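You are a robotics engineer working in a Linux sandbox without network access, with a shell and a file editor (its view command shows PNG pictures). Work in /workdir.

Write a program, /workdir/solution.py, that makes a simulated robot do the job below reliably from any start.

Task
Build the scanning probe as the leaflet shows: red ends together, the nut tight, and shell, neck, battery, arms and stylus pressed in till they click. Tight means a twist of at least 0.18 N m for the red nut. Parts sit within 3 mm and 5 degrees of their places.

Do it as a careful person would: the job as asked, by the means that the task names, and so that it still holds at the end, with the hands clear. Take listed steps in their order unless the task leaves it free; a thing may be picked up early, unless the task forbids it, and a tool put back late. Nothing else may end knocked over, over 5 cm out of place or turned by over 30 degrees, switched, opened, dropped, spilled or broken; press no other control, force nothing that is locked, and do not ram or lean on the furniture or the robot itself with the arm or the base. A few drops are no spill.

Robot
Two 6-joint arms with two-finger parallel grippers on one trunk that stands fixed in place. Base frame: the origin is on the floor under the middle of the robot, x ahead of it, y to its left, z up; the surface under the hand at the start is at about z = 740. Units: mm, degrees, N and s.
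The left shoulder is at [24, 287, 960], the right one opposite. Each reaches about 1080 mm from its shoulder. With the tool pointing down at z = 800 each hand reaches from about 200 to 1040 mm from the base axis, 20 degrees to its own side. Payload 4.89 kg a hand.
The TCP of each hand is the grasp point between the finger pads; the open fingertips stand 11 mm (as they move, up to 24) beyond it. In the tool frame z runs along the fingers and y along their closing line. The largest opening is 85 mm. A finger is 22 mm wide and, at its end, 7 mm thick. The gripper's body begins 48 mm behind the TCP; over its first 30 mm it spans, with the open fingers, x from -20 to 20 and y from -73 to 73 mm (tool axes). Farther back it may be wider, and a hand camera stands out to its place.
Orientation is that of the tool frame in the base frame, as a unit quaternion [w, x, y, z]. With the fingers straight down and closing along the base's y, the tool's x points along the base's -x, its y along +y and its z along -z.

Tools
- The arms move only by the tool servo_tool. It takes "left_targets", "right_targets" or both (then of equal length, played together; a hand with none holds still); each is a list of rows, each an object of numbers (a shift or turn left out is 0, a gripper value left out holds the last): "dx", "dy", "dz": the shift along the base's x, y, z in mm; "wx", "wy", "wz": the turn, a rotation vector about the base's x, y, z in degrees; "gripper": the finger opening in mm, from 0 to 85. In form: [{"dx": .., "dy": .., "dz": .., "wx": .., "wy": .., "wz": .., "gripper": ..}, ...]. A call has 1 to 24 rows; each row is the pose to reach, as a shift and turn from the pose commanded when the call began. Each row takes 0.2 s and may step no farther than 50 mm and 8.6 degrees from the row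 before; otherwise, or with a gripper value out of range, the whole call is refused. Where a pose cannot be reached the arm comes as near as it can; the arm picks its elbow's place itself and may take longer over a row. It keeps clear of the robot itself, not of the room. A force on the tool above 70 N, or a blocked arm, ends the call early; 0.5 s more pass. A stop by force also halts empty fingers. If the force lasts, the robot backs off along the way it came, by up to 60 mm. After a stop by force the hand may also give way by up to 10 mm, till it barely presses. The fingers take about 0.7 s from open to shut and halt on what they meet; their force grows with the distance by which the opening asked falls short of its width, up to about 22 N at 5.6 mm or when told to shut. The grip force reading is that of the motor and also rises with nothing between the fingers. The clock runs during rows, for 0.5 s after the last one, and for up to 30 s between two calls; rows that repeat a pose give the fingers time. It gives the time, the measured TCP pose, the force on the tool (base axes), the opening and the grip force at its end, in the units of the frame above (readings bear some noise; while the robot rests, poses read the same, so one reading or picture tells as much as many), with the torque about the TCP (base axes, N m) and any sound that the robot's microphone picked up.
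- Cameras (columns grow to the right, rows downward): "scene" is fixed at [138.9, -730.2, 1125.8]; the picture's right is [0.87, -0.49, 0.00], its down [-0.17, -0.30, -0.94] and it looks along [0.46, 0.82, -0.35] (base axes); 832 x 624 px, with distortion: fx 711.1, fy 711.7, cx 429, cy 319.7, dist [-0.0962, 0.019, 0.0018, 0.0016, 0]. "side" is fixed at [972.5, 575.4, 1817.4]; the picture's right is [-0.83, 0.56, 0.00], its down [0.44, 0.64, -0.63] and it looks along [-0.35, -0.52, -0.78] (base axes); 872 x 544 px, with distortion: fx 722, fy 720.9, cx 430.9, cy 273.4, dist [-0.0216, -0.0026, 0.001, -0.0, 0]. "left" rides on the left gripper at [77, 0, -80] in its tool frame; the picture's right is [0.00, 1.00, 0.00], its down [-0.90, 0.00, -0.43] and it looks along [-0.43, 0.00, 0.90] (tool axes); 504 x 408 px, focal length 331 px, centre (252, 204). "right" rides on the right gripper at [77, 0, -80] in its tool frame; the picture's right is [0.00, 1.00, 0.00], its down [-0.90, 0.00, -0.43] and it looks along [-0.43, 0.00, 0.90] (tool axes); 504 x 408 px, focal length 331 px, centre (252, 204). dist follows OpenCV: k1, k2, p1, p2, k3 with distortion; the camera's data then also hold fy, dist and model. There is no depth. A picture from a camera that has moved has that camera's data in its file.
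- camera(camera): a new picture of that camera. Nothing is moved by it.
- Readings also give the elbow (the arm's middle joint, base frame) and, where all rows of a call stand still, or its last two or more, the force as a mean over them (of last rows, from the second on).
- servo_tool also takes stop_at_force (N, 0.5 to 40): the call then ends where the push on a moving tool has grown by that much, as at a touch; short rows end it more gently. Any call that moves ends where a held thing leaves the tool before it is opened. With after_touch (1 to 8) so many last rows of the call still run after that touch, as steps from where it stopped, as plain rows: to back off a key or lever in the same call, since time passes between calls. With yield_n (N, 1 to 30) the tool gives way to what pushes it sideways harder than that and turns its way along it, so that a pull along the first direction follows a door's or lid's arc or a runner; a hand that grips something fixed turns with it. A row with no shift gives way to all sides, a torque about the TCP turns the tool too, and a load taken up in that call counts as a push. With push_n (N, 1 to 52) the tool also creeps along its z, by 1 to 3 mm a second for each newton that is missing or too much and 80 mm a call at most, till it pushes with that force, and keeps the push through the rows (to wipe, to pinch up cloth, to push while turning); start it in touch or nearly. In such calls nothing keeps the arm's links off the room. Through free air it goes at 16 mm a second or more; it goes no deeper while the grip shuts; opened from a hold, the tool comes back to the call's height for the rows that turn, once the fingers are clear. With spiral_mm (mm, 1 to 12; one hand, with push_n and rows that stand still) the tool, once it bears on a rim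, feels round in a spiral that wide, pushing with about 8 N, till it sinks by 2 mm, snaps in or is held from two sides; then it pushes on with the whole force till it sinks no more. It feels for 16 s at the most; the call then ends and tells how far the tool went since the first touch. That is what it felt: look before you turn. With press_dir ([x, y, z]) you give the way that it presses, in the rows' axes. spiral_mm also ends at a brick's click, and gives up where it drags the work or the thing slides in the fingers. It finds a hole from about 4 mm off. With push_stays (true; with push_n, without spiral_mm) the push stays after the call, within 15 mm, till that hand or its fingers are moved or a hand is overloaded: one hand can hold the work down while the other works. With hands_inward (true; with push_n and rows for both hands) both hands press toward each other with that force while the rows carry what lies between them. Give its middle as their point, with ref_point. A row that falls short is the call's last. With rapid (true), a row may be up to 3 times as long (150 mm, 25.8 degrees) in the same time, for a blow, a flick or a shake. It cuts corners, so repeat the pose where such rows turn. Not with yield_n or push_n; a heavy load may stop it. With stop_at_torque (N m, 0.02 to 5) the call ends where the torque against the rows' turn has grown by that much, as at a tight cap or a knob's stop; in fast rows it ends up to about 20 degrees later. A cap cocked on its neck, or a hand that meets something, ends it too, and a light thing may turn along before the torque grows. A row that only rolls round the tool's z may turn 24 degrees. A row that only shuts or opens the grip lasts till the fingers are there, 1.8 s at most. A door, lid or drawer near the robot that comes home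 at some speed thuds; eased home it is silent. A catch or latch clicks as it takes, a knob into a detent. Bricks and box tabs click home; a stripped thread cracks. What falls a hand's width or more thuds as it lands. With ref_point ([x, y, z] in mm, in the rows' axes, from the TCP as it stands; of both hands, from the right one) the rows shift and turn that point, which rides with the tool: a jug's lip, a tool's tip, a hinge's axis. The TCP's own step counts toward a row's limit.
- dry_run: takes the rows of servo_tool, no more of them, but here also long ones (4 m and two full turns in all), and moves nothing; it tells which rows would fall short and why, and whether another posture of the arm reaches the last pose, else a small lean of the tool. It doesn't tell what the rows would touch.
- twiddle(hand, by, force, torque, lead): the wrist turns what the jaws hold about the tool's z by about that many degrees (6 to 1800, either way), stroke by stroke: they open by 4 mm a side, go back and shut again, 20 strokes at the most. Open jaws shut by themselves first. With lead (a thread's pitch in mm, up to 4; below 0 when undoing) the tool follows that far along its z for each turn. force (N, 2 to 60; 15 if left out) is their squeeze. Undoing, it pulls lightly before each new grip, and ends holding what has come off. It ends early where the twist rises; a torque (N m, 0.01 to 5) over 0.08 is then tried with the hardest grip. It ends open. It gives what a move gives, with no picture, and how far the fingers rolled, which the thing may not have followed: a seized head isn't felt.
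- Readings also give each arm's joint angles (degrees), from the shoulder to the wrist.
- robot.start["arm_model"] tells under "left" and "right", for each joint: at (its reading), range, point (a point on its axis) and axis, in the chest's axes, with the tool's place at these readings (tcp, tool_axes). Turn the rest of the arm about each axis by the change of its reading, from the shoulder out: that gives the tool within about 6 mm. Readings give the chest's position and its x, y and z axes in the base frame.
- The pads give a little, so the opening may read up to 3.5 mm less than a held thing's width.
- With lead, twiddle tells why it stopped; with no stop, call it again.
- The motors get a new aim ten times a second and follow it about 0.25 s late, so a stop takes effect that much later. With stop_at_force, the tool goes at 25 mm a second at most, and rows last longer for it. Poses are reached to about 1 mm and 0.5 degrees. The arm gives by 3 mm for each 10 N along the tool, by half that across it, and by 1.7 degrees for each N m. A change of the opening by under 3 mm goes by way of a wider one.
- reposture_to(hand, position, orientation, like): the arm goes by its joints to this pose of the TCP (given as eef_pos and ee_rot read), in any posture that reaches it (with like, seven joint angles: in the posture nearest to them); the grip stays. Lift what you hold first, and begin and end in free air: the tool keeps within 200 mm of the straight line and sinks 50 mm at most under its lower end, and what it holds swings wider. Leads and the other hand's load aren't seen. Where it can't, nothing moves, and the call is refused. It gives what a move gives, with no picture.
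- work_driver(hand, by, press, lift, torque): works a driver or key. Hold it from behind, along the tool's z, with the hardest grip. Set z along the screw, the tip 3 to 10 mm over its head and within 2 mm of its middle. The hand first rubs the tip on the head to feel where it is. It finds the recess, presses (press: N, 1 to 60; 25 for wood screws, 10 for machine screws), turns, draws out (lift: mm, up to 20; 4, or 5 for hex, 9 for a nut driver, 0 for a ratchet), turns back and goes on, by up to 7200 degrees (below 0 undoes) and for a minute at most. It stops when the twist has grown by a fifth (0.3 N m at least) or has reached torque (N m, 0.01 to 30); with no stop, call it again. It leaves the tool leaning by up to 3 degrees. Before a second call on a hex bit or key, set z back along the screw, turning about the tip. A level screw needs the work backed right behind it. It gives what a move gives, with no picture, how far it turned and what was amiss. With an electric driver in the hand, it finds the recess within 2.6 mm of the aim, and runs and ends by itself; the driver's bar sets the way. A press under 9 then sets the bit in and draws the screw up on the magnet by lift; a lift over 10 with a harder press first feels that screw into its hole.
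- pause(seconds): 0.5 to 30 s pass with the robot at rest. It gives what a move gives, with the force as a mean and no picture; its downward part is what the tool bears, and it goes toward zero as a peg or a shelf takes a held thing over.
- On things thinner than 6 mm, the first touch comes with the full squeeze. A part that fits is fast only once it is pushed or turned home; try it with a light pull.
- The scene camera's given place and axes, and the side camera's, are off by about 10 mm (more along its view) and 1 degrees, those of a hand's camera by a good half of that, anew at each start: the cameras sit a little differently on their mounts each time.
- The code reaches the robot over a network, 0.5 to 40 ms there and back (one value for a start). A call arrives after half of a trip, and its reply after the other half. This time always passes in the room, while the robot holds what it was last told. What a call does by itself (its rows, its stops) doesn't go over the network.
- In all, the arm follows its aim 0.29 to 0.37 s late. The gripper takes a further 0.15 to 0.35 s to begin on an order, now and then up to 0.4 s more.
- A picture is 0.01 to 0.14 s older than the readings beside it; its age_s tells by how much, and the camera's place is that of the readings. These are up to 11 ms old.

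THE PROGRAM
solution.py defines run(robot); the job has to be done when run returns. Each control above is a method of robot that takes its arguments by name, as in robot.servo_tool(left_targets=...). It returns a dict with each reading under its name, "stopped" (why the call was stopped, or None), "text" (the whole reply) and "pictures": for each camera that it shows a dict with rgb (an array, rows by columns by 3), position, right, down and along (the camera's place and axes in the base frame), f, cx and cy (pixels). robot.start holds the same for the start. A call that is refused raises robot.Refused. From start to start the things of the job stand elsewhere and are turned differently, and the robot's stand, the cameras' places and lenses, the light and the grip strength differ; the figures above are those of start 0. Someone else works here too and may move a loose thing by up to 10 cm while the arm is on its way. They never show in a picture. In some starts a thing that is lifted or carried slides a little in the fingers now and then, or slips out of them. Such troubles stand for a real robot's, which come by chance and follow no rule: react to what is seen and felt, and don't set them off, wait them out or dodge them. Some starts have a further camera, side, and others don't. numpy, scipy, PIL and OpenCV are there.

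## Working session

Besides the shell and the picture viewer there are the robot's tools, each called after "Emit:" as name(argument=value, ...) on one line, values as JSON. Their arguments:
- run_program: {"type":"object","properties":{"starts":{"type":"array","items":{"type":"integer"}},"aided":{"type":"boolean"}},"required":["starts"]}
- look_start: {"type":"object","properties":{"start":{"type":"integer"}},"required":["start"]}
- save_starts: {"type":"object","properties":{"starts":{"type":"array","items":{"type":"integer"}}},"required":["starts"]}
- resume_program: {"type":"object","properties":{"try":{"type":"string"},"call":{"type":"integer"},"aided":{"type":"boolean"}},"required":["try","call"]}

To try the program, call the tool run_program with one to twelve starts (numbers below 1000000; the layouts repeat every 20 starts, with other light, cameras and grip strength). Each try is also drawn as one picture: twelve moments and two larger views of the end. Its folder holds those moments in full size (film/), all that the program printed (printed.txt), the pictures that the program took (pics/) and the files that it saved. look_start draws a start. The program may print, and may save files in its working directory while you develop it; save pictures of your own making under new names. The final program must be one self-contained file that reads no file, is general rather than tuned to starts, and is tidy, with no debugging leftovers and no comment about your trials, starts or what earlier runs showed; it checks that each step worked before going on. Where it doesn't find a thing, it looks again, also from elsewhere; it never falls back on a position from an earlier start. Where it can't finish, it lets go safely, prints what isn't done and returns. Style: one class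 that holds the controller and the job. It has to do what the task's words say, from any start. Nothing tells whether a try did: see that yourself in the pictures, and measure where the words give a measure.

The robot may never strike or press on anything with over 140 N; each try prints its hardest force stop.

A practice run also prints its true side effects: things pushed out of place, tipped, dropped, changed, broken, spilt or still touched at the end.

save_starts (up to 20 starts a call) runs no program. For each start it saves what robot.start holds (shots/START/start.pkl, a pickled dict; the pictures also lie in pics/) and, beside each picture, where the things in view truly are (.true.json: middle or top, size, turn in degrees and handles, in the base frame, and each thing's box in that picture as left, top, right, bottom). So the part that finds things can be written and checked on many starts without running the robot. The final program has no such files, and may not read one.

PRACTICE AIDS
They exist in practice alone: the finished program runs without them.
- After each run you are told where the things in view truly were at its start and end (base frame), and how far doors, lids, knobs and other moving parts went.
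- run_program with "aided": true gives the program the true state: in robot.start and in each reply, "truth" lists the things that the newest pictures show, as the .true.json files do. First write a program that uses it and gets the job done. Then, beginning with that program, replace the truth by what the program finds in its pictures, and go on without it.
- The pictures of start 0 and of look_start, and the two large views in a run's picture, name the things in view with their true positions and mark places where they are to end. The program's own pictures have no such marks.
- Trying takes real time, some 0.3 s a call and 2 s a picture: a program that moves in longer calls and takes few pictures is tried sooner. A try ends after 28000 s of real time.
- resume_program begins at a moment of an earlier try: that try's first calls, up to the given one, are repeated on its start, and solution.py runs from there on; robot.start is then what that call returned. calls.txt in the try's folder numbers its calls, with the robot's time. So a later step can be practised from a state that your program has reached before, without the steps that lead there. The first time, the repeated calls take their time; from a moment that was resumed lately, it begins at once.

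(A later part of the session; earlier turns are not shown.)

View /tmp/m2.png

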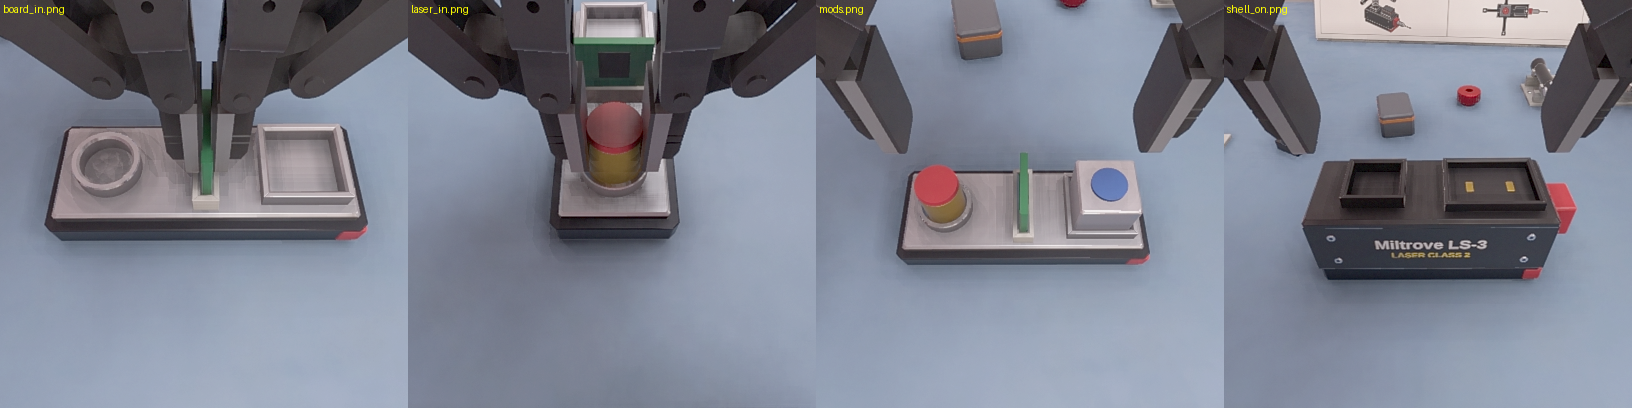

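```bash
cd /workdir; ls -la . dev runs; cat solution.py
```

```text
.:
total 36
drwxr-xr-x  7 agent agent 4096 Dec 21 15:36 .
drwxr-xr-x 22 root  root  4096 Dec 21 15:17 ..
drwxr-xr-x  3 agent agent 4096 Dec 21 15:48 dev
drwxr-xr-x  2 agent agent 4096 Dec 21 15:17 pics
drwxr-xr-x  7 agent agent 4096 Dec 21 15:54 runs
drwxr-xr-x 22 agent agent 4096 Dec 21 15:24 shots
-rw-r--r--  1 agent agent 1749 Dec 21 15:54 solution.py
drwxr-xr-x  3 agent agent 4096 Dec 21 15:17 start0

dev:
total 88
drwxr-xr-x 3 agent agent 4096 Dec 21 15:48 .
drwxr-xr-x 7 agent agent 4096 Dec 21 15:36 ..
drwxr-xr-x 2 agent agent 4096 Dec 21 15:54 __pycache__
-rw-r--r-- 1 agent agent 5389 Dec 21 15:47 dims.pkl
-rw-r--r-- 1 agent agent 8064 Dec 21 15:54 eng.py
-rw-r--r-- 1 agent agent 1436 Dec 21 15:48 ex2.py
-rw-r--r-- 1 agent agent 4144 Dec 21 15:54 exlib.py
-rw-r--r-- 1 agent agent 1097 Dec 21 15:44 fit2.py
-rw-r--r-- 1 agent agent  692 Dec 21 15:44 fit3.py
-rw-r--r-- 1 agent agent 5031 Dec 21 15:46 fit4.py
-rw-r--r-- 1 agent agent 6163 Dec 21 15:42 fitdims.py
-rw-r--r-- 1 agent agent 1804 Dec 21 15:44 k0.pkl
-rw-r--r-- 1 agent agent  586 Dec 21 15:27 mont.py
-rw-r--r-- 1 agent agent  759 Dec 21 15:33 mont2.py
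-rw-r--r-- 1 agent agent 8321 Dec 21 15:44 vis.py

runs:
total 28
drwxr-xr-x 7 agent agent 4096 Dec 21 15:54 .
drwxr-xr-x 7 agent agent 4096 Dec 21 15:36 ..
drwxr-xr-x 4 agent agent 4096 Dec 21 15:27 002_start0
drwxr-xr-x 4 agent agent 4096 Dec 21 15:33 003_start0
drwxr-xr-x 4 agent agent 4096 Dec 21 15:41 004_start0
drwxr-xr-x 4 agent agent 4096 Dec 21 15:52 005_start0
drwxr-xr-x 4 agent agent 4096 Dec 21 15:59 006_start0
import sys; sys.path.insert(0,'/workdir/dev')
from ex2 import *
def run(robot):
    x=Y(robot); L,Rr='left','right'
    x.go(L,[550,450,1000],DOWN)
    x.pick(Rr,(512.42,-147.21),74.77,56,743)
    x.over(Rr,[420,-20,768],frame(90),830); x.go(Rr,[420,-20,758],stop_at_force=4); x.st(Rr,'set'); x.grip(Rr,75)
    b=body('base',[420,-20,740],-90)
    x.look(Rr,[420,-20,760],frame(0,15),180,'b0',g=85,z=830); vs=[eng.load('b0.pkl',Rr)]; x.fit(vs,[b])
    x.look(Rr,[420,-20,760],frame(90,0),180,'b1',z=830); vs+=[eng.load('b1.pkl',Rr)]; x.fit(vs,[b]); by=yawof(b)
    x.over(Rr,[500,-300,950],DOWN)
    def put(h,name,lx,yaw,w,tipup,zseat,depth):
        p=b.t+b.R@[lx,0,0]; p[2]=740+zseat+tipup+tip(w); R=frame(yaw)
        x.over(h,p+[0,0,depth+15],R); x.fine(h,p+[0,0,depth+3],R); x.st(h,name+' above, aim '+str(p)); x.pic(h,name+'_above')
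        x.go(h,p-[0,0,4],R,step=2,stop_at_force=6); x.st(h,'down'); x.rel(h,n=3); x.st(h,'rest'); x.pic(h,name+'_in'); return p,R
    x.pick(L,(539.48,201.22),0,4,757); p,R=put(L,'board',0,by+90,4,13,21,9); x.grip(L,20); x.go(L,p+[0,0,60])
    x.pick(L,(683.42,83.98),0,22,752); p,R=put(L,'laser',-43,by,22,12,21,7); x.grip(L,40); x.go(L,p+[0,0,60])
    x.pick(L,(752.18,-20.46),-82.9,30,752); p,R=put(L,'cam',42.5,by,30,12,21,7); x.grip(L,48); x.go(L,p+[0,0,60])
    x.look(L,[420,-20,760],frame(0,0),180,'mods',g=85,z=830); x.fit([eng.load('mods.pkl',L)],[b])
    x.pick(L,(403.44,195.33),-119.94,56,755); p,R=put(L,'shell',0,by,56,15,16,40)
    x.down(L,[0,0,-1],1,14,'press',35); x.pic(L,'shell_pressed')
    x.grip(L,75); x.go(L,p+[0,0,60]); x.grip(L,0)
    x.go(L,[p[0],p[1],828]); x.down(L,[0,0,-1],2,16,'push',45); x.go(L,p+[0,0,80])
    x.look(L,[420,-20,780],frame(0,-20),200,'shell_on',g=85,z=860)
```

```bash
cd /workdir/dev; cat exlib.py; cat ex2.py
```

```text
import numpy as np, time, pickle
from scipy.spatial.transform import Rotation as Rot
from PIL import Image
np.set_printoptions(precision=2,suppress=True,linewidth=200)
DOWN=np.diag([-1.,1,-1])
def turn(v): return Rot.from_rotvec(np.array(v,float),degrees=True).as_matrix()
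def vec(R): return Rot.from_matrix(R).as_rotvec(degrees=True)
def Rz(a): return turn([0,0,a])
def Ry(a): return turn([0,a,0])
def Rx(a): return turn([a,0,0])
def frame(yaw,pitch=0): return Rz(yaw)@Ry(pitch)@DOWN
CAMP=np.array([77.2,0,-80.5]); CAMA=np.array([-0.43,0,0.9028])
J=[0,1,3,4,5,6]
class X:
    def __init__(s,robot):
        s.r=robot; s.last=robot.start; s.n=0
        s.model=robot.start.get('arm_model') or pickle.load(open('/workdir/shots/0/start.pkl','rb'))['arm_model']
    def pose(s,h):
        q=s.last[h+'_ee_rot']; return np.array(s.last[h+'_eef_pos'],float),Rot.from_quat([q[1],q[2],q[3],q[0]]).as_matrix()
    def split(s,R):
        z=R[:,2]; ax=np.cross([0,0,-1.],z); n=np.linalg.norm(ax)
        lean=ax/max(n,1e-9)*np.degrees(np.arctan2(n,-z[2]))
        M=turn(-lean)@R@DOWN
        return lean,np.degrees(np.arctan2(M[1,0],M[0,0]))
    def unwrap(s,h,p,yaw):
        sg=1 if h=='left' else -1
        d=np.array(p[:2])-[60,420*sg]
        mid=np.degrees(np.arctan2(d[1],d[0]))+sg*np.degrees(np.arcsin(min(1,127/np.linalg.norm(d))))
        return mid+(yaw-mid+180)%360-180
    def call(s,h,path,p0,R0,g=None,**kw):
        rows=[]
        for p,R in path:
            v=p-p0; u=vec(R@R0.T)
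            row={a:float(b) for a,b in zip(('dx','dy','dz','wx','wy','wz'),(*v,*u))}
            if g is not None: row['gripper']=float(g)
            rows.append(row)
        s.last=s.r.servo_tool(**{h+'_targets':rows},**kw); s.note(); return s.last
    def note(s):
        known=('time','left_','right_','chest','left joints','right joints')
        ex=[l for l in s.last['text'].split('\n') if not l.startswith(known)]
        ex=[l for l in ex if 'changed by as much' not in l]
        if ex: print('   NOTE',s.last.get('time'),ex)
    def go(s,h,p=None,R=None,g=None,step=45,astep=8,hold=0,**kw):
        p0,R0=s.pose(h)
        p=p0 if p is None else np.array(p,float); R=R0 if R is None else R
        l0,y0=s.split(R0); l1,y1=s.split(R); q=s.last[h+'_joint angles']
        yq=(q[6]-q[0])*(1 if h=='left' else -1); y0=yq+(y0-yq+180)%360-180; y1=s.unwrap(h,p,y1)
        n=max(1,int(np.ceil(max(np.linalg.norm(p-p0)/step,(np.linalg.norm(l1-l0)+abs(y1-y0))/astep))))
        path=[(p0+(p-p0)*t,turn(l0+(l1-l0)*t)@Rz(y0+(y1-y0)*t)@DOWN) for t in np.arange(1,n+1)/n]+[(p,R)]*hold
        while path:
            part,path=path[:20],path[20:]
            s.call(h,part,p0,R0,g,**kw); p0,R0=part[-1]
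            if s.last['stopped']: return s.last
        e=np.linalg.norm(s.pose(h)[0]-p)
        if e>5 and not kw: print('   SHORT',h,p,s.pose(h)[0],s.last[h+'_joint angles'])
        return s.last
    def rel(s,h,d=(0,0,0),w=(0,0,0),n=1,g=None,hold=0,**kw):
        return s.call(h,[(np.array(d,float)*i/n,turn(np.array(w,float)*i/n)) for i in list(range(1,n+1))+[n]*hold],np.zeros(3),np.eye(3),g,**kw)
    def fine(s,h,p,R,g=None):
        s.go(h,p,R,g,hold=1)
        for i in range(2):
            p0,R0=s.pose(h)
            if np.linalg.norm(p-p0)<0.25 and np.linalg.norm(vec(R@R0.T))<0.2: break
            s.go(h,p,R,hold=1)
    def over(s,h,p,R,z=900,g=None):
        q=s.pose(h)[0]
        if q[2]<z-1: s.go(h,[q[0],q[1],z])
        s.go(h,[p[0],p[1],max(z,p[2])],R,g)
        s.go(h,p,R,hold=2)
    def pic(s,h,name):
        r=s.r.camera(camera=h); P=r['pictures'][h]
        Image.fromarray(P['rgb']).save(name+'.png')
        pickle.dump((P,{k:v for k,v in s.last.items() if k!='pictures'}),open(name+'.pkl','wb')); return P
    def look(s,h,target,R,dist,name,g=None,z=900):
        c=np.array(target,float)-dist*(R@CAMA)
        s.over(h,c-R@CAMP,R,z,g=g); return s.pic(h,name)
    def st(s,h,tag=''):
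        l=s.last; print(tag,'t',l['time'],'p',l[h+'_eef_pos'],'w',vec(s.pose(h)[1]@DOWN),'F',l[h+'_ft_force'],l.get(h+'_mean force'),'T',l[h+'_ft_torque'],'open',l[h+'_width'],l[h+'_gripper_force'],'STOP' if l['stopped'] else '')
import sys; sys.path.insert(0,'/workdir/dev')
from exlib import *
import eng, fit4
from eng import NS
K,DIMS=pickle.load(open('/workdir/dev/dims.pkl','rb'))
def body(n,t,yaw,sig=(3,3,.3,.01,.01,3)):
    b=fit4.body(n); b.p=DIMS[n][0]; b.sh=eng.shape(b.fn(NS(**b.p))); b.t=np.array(t,float); b.t0=b.t.copy(); b.R=b.R0=Rz(yaw) if np.ndim(yaw)==0 else yaw; b.sig=np.array(sig,float); return b
def yawof(b): return np.degrees(np.arctan2(b.R[1,0],b.R[0,0]))
def tip(w): return 24-57*(1-np.sqrt(1-(w/114-0.1)**2))
class Y(X):
    def view(s,h,name):
        s.pic(h,name); return eng.load(name+'.pkl',h)
    def fit(s,views,bs,reaches=(6,3,2,2)):
        eng.bundle(views,K,bs,reaches,np.full(9,1e-3),verbose=False)
        for b in bs: print('fit',b.name,b.t,vec(b.R@Rz(-yawof(b))),round(yawof(b),2))
    def grip(s,h,g,n=1): s.rel(h,g=g,n=n)
    def pick(s,h,xy,yaw,w,ztip,R=None,z=900,extra=16):
        p=np.array([xy[0],xy[1],ztip+tip(w)]); R=frame(yaw) if R is None else R
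        s.over(h,p+[0,0,40],R,z,g=min(85,w+extra)); s.fine(h,p+[0,0,25],R); s.go(h,p,R,stop_at_force=8); s.fine(h,p,R); s.st(h,'at')
        s.grip(h,0); s.rel(h,n=2); s.st(h,'gripped'); off=s.pose(h)
        s.go(h,p+[0,0,30],R,step=10,hold=2); s.st(h,'lifted'); return off
    def down(s,h,d,step,n,tag,lim=25):
        for i in range(n):
            s.rel(h,np.array(d)*step,hold=2); s.st(h,tag)
            if np.linalg.norm(s.last[h+'_ft_force'])>lim: break
```

```bash
cd /workdir/dev; cat eng.py; cat fit4.py
```

```text
import numpy as np, cv2, pickle, glob
from types import SimpleNamespace as NS
from scipy.spatial.transform import Rotation as Rot
np.set_printoptions(precision=2,suppress=True,linewidth=200)
def turn(v): return Rot.from_rotvec(np.array(v,float),degrees=True).as_matrix()
def Rz(a): return turn([0,0,a])
def unit(v): return v/np.maximum(np.linalg.norm(v,axis=-1,keepdims=True),1e-12)
I3=np.eye(3)
AX=np.array([[0,0,1.],[0,1,0],[-1,0,0]])
def rect(w,d,cut=0.01):
    a,b=w/2,d/2
    return np.array([(a,b-cut),(a-cut,b),(cut-a,b),(-a,b-cut),(-a,cut-b),(cut-a,-b),(a-cut,-b),(a,cut-b)])
def ring(r,n=32):
    t=np.arange(n)*2*np.pi/n
    return np.c_[np.cos(t),np.sin(t)]*r*1.003
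def loft(sections,at=(0,0,0),axes=I3,crisp=()):
    V=np.array([np.c_[p,np.full(len(p),z)] for p,z in sections])@axes.T+at
    W=np.roll(V,-1,1); side=unit(np.cross(W[1:]-V[:-1],V[1:]-W[:-1])); cap=np.broadcast_to(axes[:,2],V[:1].shape)
    faces=np.concatenate([-cap,side,cap]); cr=np.zeros((2*len(V)-1,V.shape[1]),bool); cr[list(crisp)]=True
    cat=lambda a,b: np.concatenate([a,b]).reshape(-1,3)
    N=np.r_[side.reshape(-1,3),[-axes[:,2],axes[:,2]]]; P=V.reshape(-1,3); mid=P.mean(0)
    return NS(a=cat(V,V[:-1]),b=cat(W,V[1:]),n1=cat(faces[:-1],side),n2=cat(faces[1:],np.roll(side,1,1)),crisp=cr.ravel(),N=N,d=(P@N.T).max(0),V=V,mid=mid,rad=np.linalg.norm(P-mid,axis=1).max())
def box(w,d,z0,z1,c=0,c0=None,cut=None,**k):
    c0=c if c0 is None else c0; cut=max(c,0.01) if cut is None else cut
    s=([(rect(w-2*c0,d-2*c0,max(cut-c0,0.01)),z0)] if c0 else [])+[(rect(w,d,cut),z0+c0),(rect(w,d,cut),z1-c)]+([(rect(w-2*c,d-2*c,max(cut-c,0.01)),z1)] if c else [])
    return loft(s,**k)
def rod(r,z0,z1,c=0,c0=None,**k):
    c0=c if c0 is None else c0
    return loft(([(ring(r-c0),z0)] if c0 else [])+[(ring(r),z0+c0),(ring(r),z1-c)]+([(ring(r-c),z1)] if c else []),**k)
def mark(poly,z,**k): return loft([(poly,z),(poly,z+0.02)],**k)
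def shape(solids):
    return NS(solids=solids,**{k:np.concatenate([getattr(s,k) for s in solids]) for k in ('a','b','n1','n2','crisp')})
def hidden(solids,pts,eye,shrink):
    out=np.zeros(len(pts),bool); ray=unit(pts-eye)
    for s in solids:
        m=(np.linalg.norm(np.cross(ray,s.mid-eye),axis=1)<s.rad-shrink)&~out
        if not m.any(): continue
        a=pts[m]@s.N.T-(s.d-shrink); b=s.N@eye-(s.d-shrink)
        t=a/np.where(np.abs(a-b)<1e-9,1e-9,a-b)
        out[m]=np.where(a>0,np.where(b>0,2,t),0).max(1)<np.where((b>0)&(a<=0),t,1).min(1)
    return out
def load(path,hand):
    P,l=pickle.load(open(path,'rb'))
    Rc=np.array([P['right'],P['down'],P['along']]); u,_,vt=np.linalg.svd(Rc)
    img=cv2.GaussianBlur(P['rgb'].astype(np.float32),(0,0),0.6)
    q=l[hand+'_ee_rot']; w=l[hand+'_width']/2
    fing=NS(R=Rot.from_quat([q[1],q[2],q[3],q[0]]).as_matrix(),t=np.array(l[hand+'_eef_pos']),sh=NS(solids=[x for sg in (1,-1) for x in (box(25,11,-60,26-13*(w/42.5)**2,at=(0,sg*(w+4.5),0)),box(30,40,-80,-5,at=(0,sg*(w+19),0)))]))
    return NS(img=img,rgb=P['rgb'],C0=np.array(P['position']),R0=u@vt,f=P['f'],c=np.array([P['cx'],P['cy']]),hand=hand,name=path,last=l,fing=fing)
def cam(v,k): return v.C0+v.R0.T@k[:3],turn(k[3:6])@v.R0,v.f*(1+k[6]/100)
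def project(v,k,X):
    C,R,f=cam(v,k); Y=(X-C)@R.T
    return Y[...,:2]/Y[...,2:]*f+v.c-0.5+k[7:9]
def trace(v,k,b,others,gap=3):
    C,R,f=cam(v,k); eye=b.R.T@(C-b.t); s=b.sh; to=eye-s.a
    f1,f2=(s.n1*to).sum(1)>0,(s.n2*to).sum(1)>0
    e=np.flatnonzero((f1!=f2)|(s.crisp&f1))
    d=project(v,k,s.b[e]@b.R.T+b.t)-project(v,k,s.a[e]@b.R.T+b.t); L=np.minimum(np.linalg.norm(d,axis=1),600); S=np.cumsum(L)
    at=np.arange(gap/2,S[-1],gap); j=np.searchsorted(S,at); t=(1-(S[j]-at)/L[j])[:,None]; e=e[j]
    pts=s.a[e]*(1-t)+s.b[e]*t; X=pts@b.R.T+b.t; u=project(v,k,X)
    ok=(u>4).all(1)&(u<2*v.c-5).all(1)&((X-C)@R[2]>20)
    ok[ok]=~hidden(s.solids,pts[ok],eye,0.25)
    for o in others+[v.fing]:
        if o is not b and ok.any(): ok[ok]=~hidden(o.sh.solids,(X[ok]-o.t)@o.R,o.R.T@(C-o.t),-1)
    return NS(e=e[ok],t=t[ok],pts=pts[ok],u=u[ok],d=unit(d[j][ok]))
def measure(v,m,reach):
    u,d=m.u,m.d; n=np.c_[-d[:,1],d[:,0]]
    off=np.arange(-reach-1,reach+1.01,0.25); prof=0
    for a in (-1.,0,1.):
        q=(u[:,None]+off[None,:,None]*n[:,None]+a*d[:,None]).astype(np.float32)
        prof=prof+cv2.remap(v.img,q[...,0],q[...,1],cv2.INTER_CUBIC,borderMode=cv2.BORDER_REPLICATE)/3
    g=np.linalg.norm(prof[:,4:]-prof[:,:-4],axis=2); off=off[2:-2]
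    peak=(g[:,1:-1]>=g[:,:-2])&(g[:,1:-1]>g[:,2:])
    sc=peak*g[:,1:-1]*np.exp(-0.5*(off[1:-1]/reach*1.5)**2)
    j=sc.argmax(1)+1; i=np.arange(len(j)); a,b,c=g[i,j-1],g[i,j],g[i,j+1]
    m.s=off[j]+0.25*np.clip(0.5*(a-c)/np.minimum(a-2*b+c,-1e-6),-1,1)
    m.w=np.clip((b-4)/14,0,1)*(sc.max(1)>0); m.n=n; m.q=u+m.s[:,None]*n
    return m
def draw(v,k,bodies,zoom=4,half=120,gamma=0.6,reach=2,others=()):
    us=[trace(v,k,b,list(bodies)+list(others)) for b in bodies]; us=[measure(v,m,reach) for m in us if len(m.u)]
    c=np.concatenate([m.u for m in us]); c=((c.min(0)+c.max(0))/2).astype(int)
    x0,y0=c-half
    M=np.array([[zoom,0,-zoom*x0],[0,zoom,-zoom*y0]],float)
    im=cv2.warpAffine((255*(v.rgb/255)**gamma).astype(np.uint8),M,(int(2*half*zoom),int(2*half*zoom)),flags=cv2.INTER_CUBIC)
    for m in us:
        for a,s,ww in zip(m.u,m.s,m.w):
            col=(0,255,0) if ww>0.3 and abs(s)<0.6 else (255,0,0) if ww>0.3 else (255,255,0)
            cv2.circle(im,tuple(int(z) for z in (a-(x0,y0))*zoom*8),9,col,-1,cv2.LINE_AA,3)
    return im[::-1,::-1]
def bundle(views,K,bodies,reaches,ksig,dims=False,verbose=True):
    K0={h:k*(ksig<0.01) for h,k in K.items()}; K={h:k.copy() for h,k in K.items()}; hs=list(K); nk=9
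    for reach in reaches:
        M=[]
        for v in views:
            for i,b in enumerate(bodies):
                if 30<(b.t-v.C0)@v.R0[2]<350 and np.all(np.abs(project(v,K[v.hand],b.t)-v.c)<v.c+30):
                    m=trace(v,K[v.hand],b,bodies)
                    if len(m.u): M.append((v,i,measure(v,m,reach)))
        st=np.cumsum([nk*len(hs)]+[6+(len(b.p) if dims else 0) for b in bodies]); n=st[-1]
        if dims:
            for b in bodies:
                alt=[shape(b.fn(NS(**{**b.p,a:b.p[a]+0.01}))) for a in b.p]
                b.da=np.stack([(s.a-b.sh.a)*100 for s in alt],-1); b.db=np.stack([(s.b-b.sh.b)*100 for s in alt],-1)
        for it in range(3):
            H=np.zeros((n,n)); g=np.zeros(n); res={}
            for v,i,m in M:
                b=bodies[i]; k=K[v.hand]; C,R,f=cam(v,k); D=(b.sh.a[m.e]*(1-m.t)+b.sh.b[m.e]*m.t)@b.R.T; Y=(D+b.t-C)@R.T; u=Y[:,:2]/Y[:,2:]
                r=((u*f+v.c-0.5+k[7:9]-m.q)*m.n).sum(1); a=(u*m.n).sum(1)
                JY=np.c_[m.n,-a]*f/Y[:,2:]; JX=JY@R
                J=np.c_[-JX@v.R0.T,np.radians(np.cross(Y,JY)),a*v.f/100,m.n,JX,np.radians(np.cross(D,JX))]
                if dims: J=np.c_[J,np.einsum('ni,nij->nj',JX@b.R,b.da[m.e]*(1-m.t[...,None])+b.db[m.e]*m.t[...,None])]
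                ww=m.w/(1+(r/max(0.4,reach/3))**2)**(1 if it<1 else 2)
                ww=ww/(1+ww.sum()/150)
                ix=np.r_[nk*hs.index(v.hand)+np.arange(nk),np.arange(st[i],st[i+1])]
                H[np.ix_(ix,ix)]+=J.T@(J*ww[:,None]); g[ix]+=J.T@(ww*r); res.setdefault(b.name,[]).append(r[m.w>0.5])
            x=np.concatenate([K[h]-K0[h] for h in hs]+[np.r_[b.t-b.t0,Rot.from_matrix(b.R@b.R0.T).as_rotvec(degrees=True),[b.p[a]-b.p0[a] for a in b.p] if dims else []] for b in bodies])
            P=1/np.concatenate([ksig]*len(hs)+[np.r_[b.sig,np.full(len(b.p) if dims else 0,1.0)] for b in bodies])**2
            dx=-np.linalg.solve(H+np.diag(P),g+P*x)
            for j,h in enumerate(hs): K[h]+=dx[nk*j:nk*j+nk]
            for j,b in enumerate(bodies):
                d=dx[st[j]:st[j+1]]; b.t=b.t+d[:3]; b.R=turn(d[3:6])@b.R
                if dims: b.p={a:max(b.p[a]+e,0.05) if a.startswith('c') else b.p[a]+e for a,e in zip(b.p,d[6:])}; b.sh=shape(b.fn(NS(**b.p)))
        if verbose: print(reach,K)
    if verbose: print({a:float(np.median(abs(np.concatenate(r))).round(2)) for a,r in res.items()})
    return K
from eng import *
def hub(p): return [box(p.w,p.w,0,p.h,crisp=[1]),mark(rect(p.hole,p.hole),p.h)]+[mark(ring(p.r),p.w/2,axes=Rz(a)@AX,at=(0,0,p.hz)) for a in (0,90,180,270)]
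def base(p): return [box(p.L,p.W,0,p.h,p.c,p.c0,p.cut),box(p.L2,p.W2,p.h,p.h2,p.c2,0),rod(p.ro,p.h2,p.rh,p.c3,0,at=(p.rx,0,0)),mark(ring(p.ri),p.rh-.2,at=(p.rx,0,0)),
   box(p.sw,p.sl,p.h2,p.sh,at=(p.sx,0,0),crisp=[1]),mark(rect(p.swi,p.sli),p.sh,at=(p.sx,0,0)),box(p.qo,p.qo,p.h2,p.qh,p.c4,0,0.01,at=(p.qx,0,0)),mark(rect(p.qi,p.qi),p.qh-.2,at=(p.qx,0,0))]
def shell(p): return [box(p.L,p.W,0,p.h,p.c,0,0.01),box(p.qo,p.qo,p.h,p.qh,p.c2,0,0.01,at=(p.qx,0,0),crisp=[1]),mark(rect(p.qi,p.qi),p.qh-.2,at=(p.qx,0,0)),
   box(p.bl,p.bw,p.h,p.bh,p.c2,0,0.01,at=(p.bx,0,0),crisp=[1]),mark(rect(p.bli,p.bwi),p.bh-.2,at=(p.bx,0,0)),box(p.nl+2,p.nw,p.n0,p.n1,p.c3,at=(p.L/2+p.nl/2-1,0,0)),
   mark(ring(p.r),p.L/2+p.nl,axes=AX,at=(0,0,p.hz))]+[box(p.gw,p.gl,p.h,p.gh,at=(x,0,0)) for x in (p.g1,p.g2)]
def battery(p): return [box(p.L,p.W,0,p.h,p.c,p.c0,p.cut),box(p.L+p.e,p.W+p.e,p.z0,p.z1,cut=p.cut2)]
def camm(p): return [box(p.w,p.w,0,p.h,p.c),rod(p.r,p.h,p.h2)]
def laser(p): return [rod(p.r,0,p.h,p.c),rod(p.r2,p.h,p.h2,p.c2,0)]
def nut(p): return [rod(p.r,p.z0,p.h,p.c),mark(ring(p.ri),p.h),rod(p.r2,0,p.z0,p.c2)]
def board(p): return [box(p.t,p.w,4,p.h,p.c),box(p.pw,p.pl,0,p.ph,p.c2),box(p.sw,p.sl,p.ph,p.sh),box(p.t+p.e,p.kw,p.k0,p.k1)]
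def neck(p): return [box(p.w,p.w,0,p.h,p.c),rod(p.r,p.h,p.h2,p.c2,0),box(p.q,p.q,p.h2,p.h3,p.c3,0),rod(p.tr,p.h3,p.h4,p.c4,0)]
def arm(p): return [rod(p.pr,-p.a,0,p.c,0,axes=AX),loft([(ring(p.r),-p.b),(ring(p.kr),-p.a-p.k),(ring(p.kr-p.c1),-p.a)],axes=AX),rod(p.r,-p.e,-p.b,axes=AX),rod(p.hr,-p.d,-p.e,p.c2,axes=AX)]+[rod(p.dr,8,p.dz,at=(-p.dx,0,0),axes=turn([a,0,0])) for a in (0,90,180,270)]
def stylus(p): return [rod(p.pr,-p.a,0,p.c,0,axes=AX),loft([(ring(p.kr),-p.k),(ring(p.r),-p.b),(ring(p.r),-p.a-p.c2),(ring(p.r-p.c2),-p.a)],axes=AX),rod(p.sr,-p.bx,-p.k,axes=AX),loft([(ring(p.br*np.cos(t)),p.br*np.sin(t)-p.bx) for t in np.radians(np.arange(-75,76,25))],axes=AX)]
R3='/workdir/runs/003_start0/';R4='/workdir/runs/004_start0/'
T={'hub':(hub,dict(w=46,h=22,hole=11.5,r=4.5,hz=11),[435,-341.3,740,170.8],R4+'hub_[0-5]','right'),
'base':(base,dict(L=140,W=56,cut=3,c=3,c0=3,h=16,L2=131,W2=47,h2=21,c2=1,c3=.5,c4=.5,ro=14.7,ri=11.7,rh=28,rx=-43,sw=11,sl=41,sx=0,sh=30,swi=5.5,sli=35.5,qo=37.5,qi=31.5,qx=43,qh=28),[512.4,-147.2,740,-105.3],R4+'base_[0-5]','right'),
'cam':(camm,dict(w=30,h=28,c=1,r=9,h2=30),[752.5,-20.2,740,7.2],R4+'cam_[1-3]','right'),
'arm':(arm,dict(pr=4,a=12,c=.5,r=7,kr=9,k=1,c1=1,b=23,e=70,d=91,hr=9,c2=1,dr=4.5,dz=9.2,dx=82),[696.6,-305.5,763.9,0],R4+'arm_[0-4]','right'),
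'stylus':(stylus,dict(pr=3,a=9,c=.5,c2=.5,r=8,b=37.5,k=44,kr=3,sr=1.6,br=2.8,bx=75.5),[572.5,-335.5,764.3,0],R4+'stylus_[0-4]','right'),
'shell':(shell,dict(L=140,W=56,h=44,c=1.5,c2=.5,c3=1,qo=35.5,qi=29.5,qx=-33,qh=51,bl=55.5,bw=41.5,bli=49.5,bwi=35.5,bx=35,bh=50,nl=16,nw=24,n0=9,n1=33,g1=23,g2=47,gw=4,gl=8,gh=44.4,r=3.5,hz=21),[403.6,195.2,740,-120],R3+'shell_[0-4]','left'),
'battery':(battery,dict(L=48,W=34,cut=3,c=3,c0=3,h=26,e=.6,z0=18,z1=21,cut2=3),[584.8,14.8,740,10.4],R3+'battery_[0-4]','left'),
'laser':(laser,dict(r=11,h=27,c=.5,r2=10.6,h2=30,c2=.5),[683.4,84.1,740,0],R3+'laser_?','left'),
'nut':(nut,dict(r=13.4,z0=5,h=16,c=.5,ri=4.2,r2=9,c2=.5),[632.2,-66.2,740,0],R3+'nut_?','left'),
'board':(board,dict(t=4,w=34,h=35,c=.4,pw=40,pl=48,ph=4,c2=.5,sw=11,sl=41,sh=14,e=.5,kw=14,k0=17,k1=30),[539.7,201.5,740,90],R3+'board_?','left'),
'neck':(neck,dict(w=28,h=8,c=.5,r=14,h2=64,c2=1,q=10.5,h3=84,c3=.5,tr=4,h4=100,c4=1),[546.5,109.2,740,60.3],R3+'neck_?','left')}
def body(n):
    fn,d,p=T[n][:3]; p=np.array(p,float); return NS(name=n,fn=fn,p=dict(d),p0=dict(d),sh=shape(fn(NS(**d))),R=Rz(p[3]),t=p[:3].copy(),R0=Rz(p[3]),t0=p[:3].copy(),sig=np.array([1,1,0.01 if n not in('arm','stylus') else 1,.01,.01,1]))
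if __name__=='__main__':
    views=[load(f,'left') for n in ('shell','board','neck','laser','battery','nut','cam') for f in sorted(glob.glob(R3+n+'_?.pkl'))]+[load(f,'right') for f in sorted(glob.glob(R4+'*.pkl'))]
    K={h:np.r_[k,0,0] for h,k in pickle.load(open('k0.pkl','rb'))[0].items()}
    ks=np.array([4,4,4,.6,.6,.6,.001,.001,.001])
    B=[body(n) for n in T]
    K=bundle(views,K,B,(3,2),ks)
    K=bundle(views,K,B,(3,2,2,1.5,1.5),ks,True)
    for b in B:
        print(b.name,b.t,np.degrees(np.arctan2(b.R[1,0],b.R[0,0])).round(2),' '.join(f'{a}={x:.2f}' for a,x in b.p.items()))
        n=b.name; vs=[load(f,T[n][4]) for f in sorted(glob.glob(T[n][3]+'.pkl'))]
        ims=[draw(v,K[v.hand],[b],2 if n in('base','shell') else 4 if n not in('arm','stylus','neck') else 3,160 if n in('base','shell') else 80 if n not in('arm','stylus','neck') else 106) for v in vs[:3]]
        cv2.imwrite(f'/tmp/fit_{n}.png',np.hstack(ims)[...,::-1])
    pickle.dump((K,{b.name:(b.p,b.R,b.t) for b in B}),open('dims.pkl','wb'))
    bundle(views,K,B,(1.5,1.5),np.array([4,4,4,.6,.6,.6,2,2,2]),True)
```

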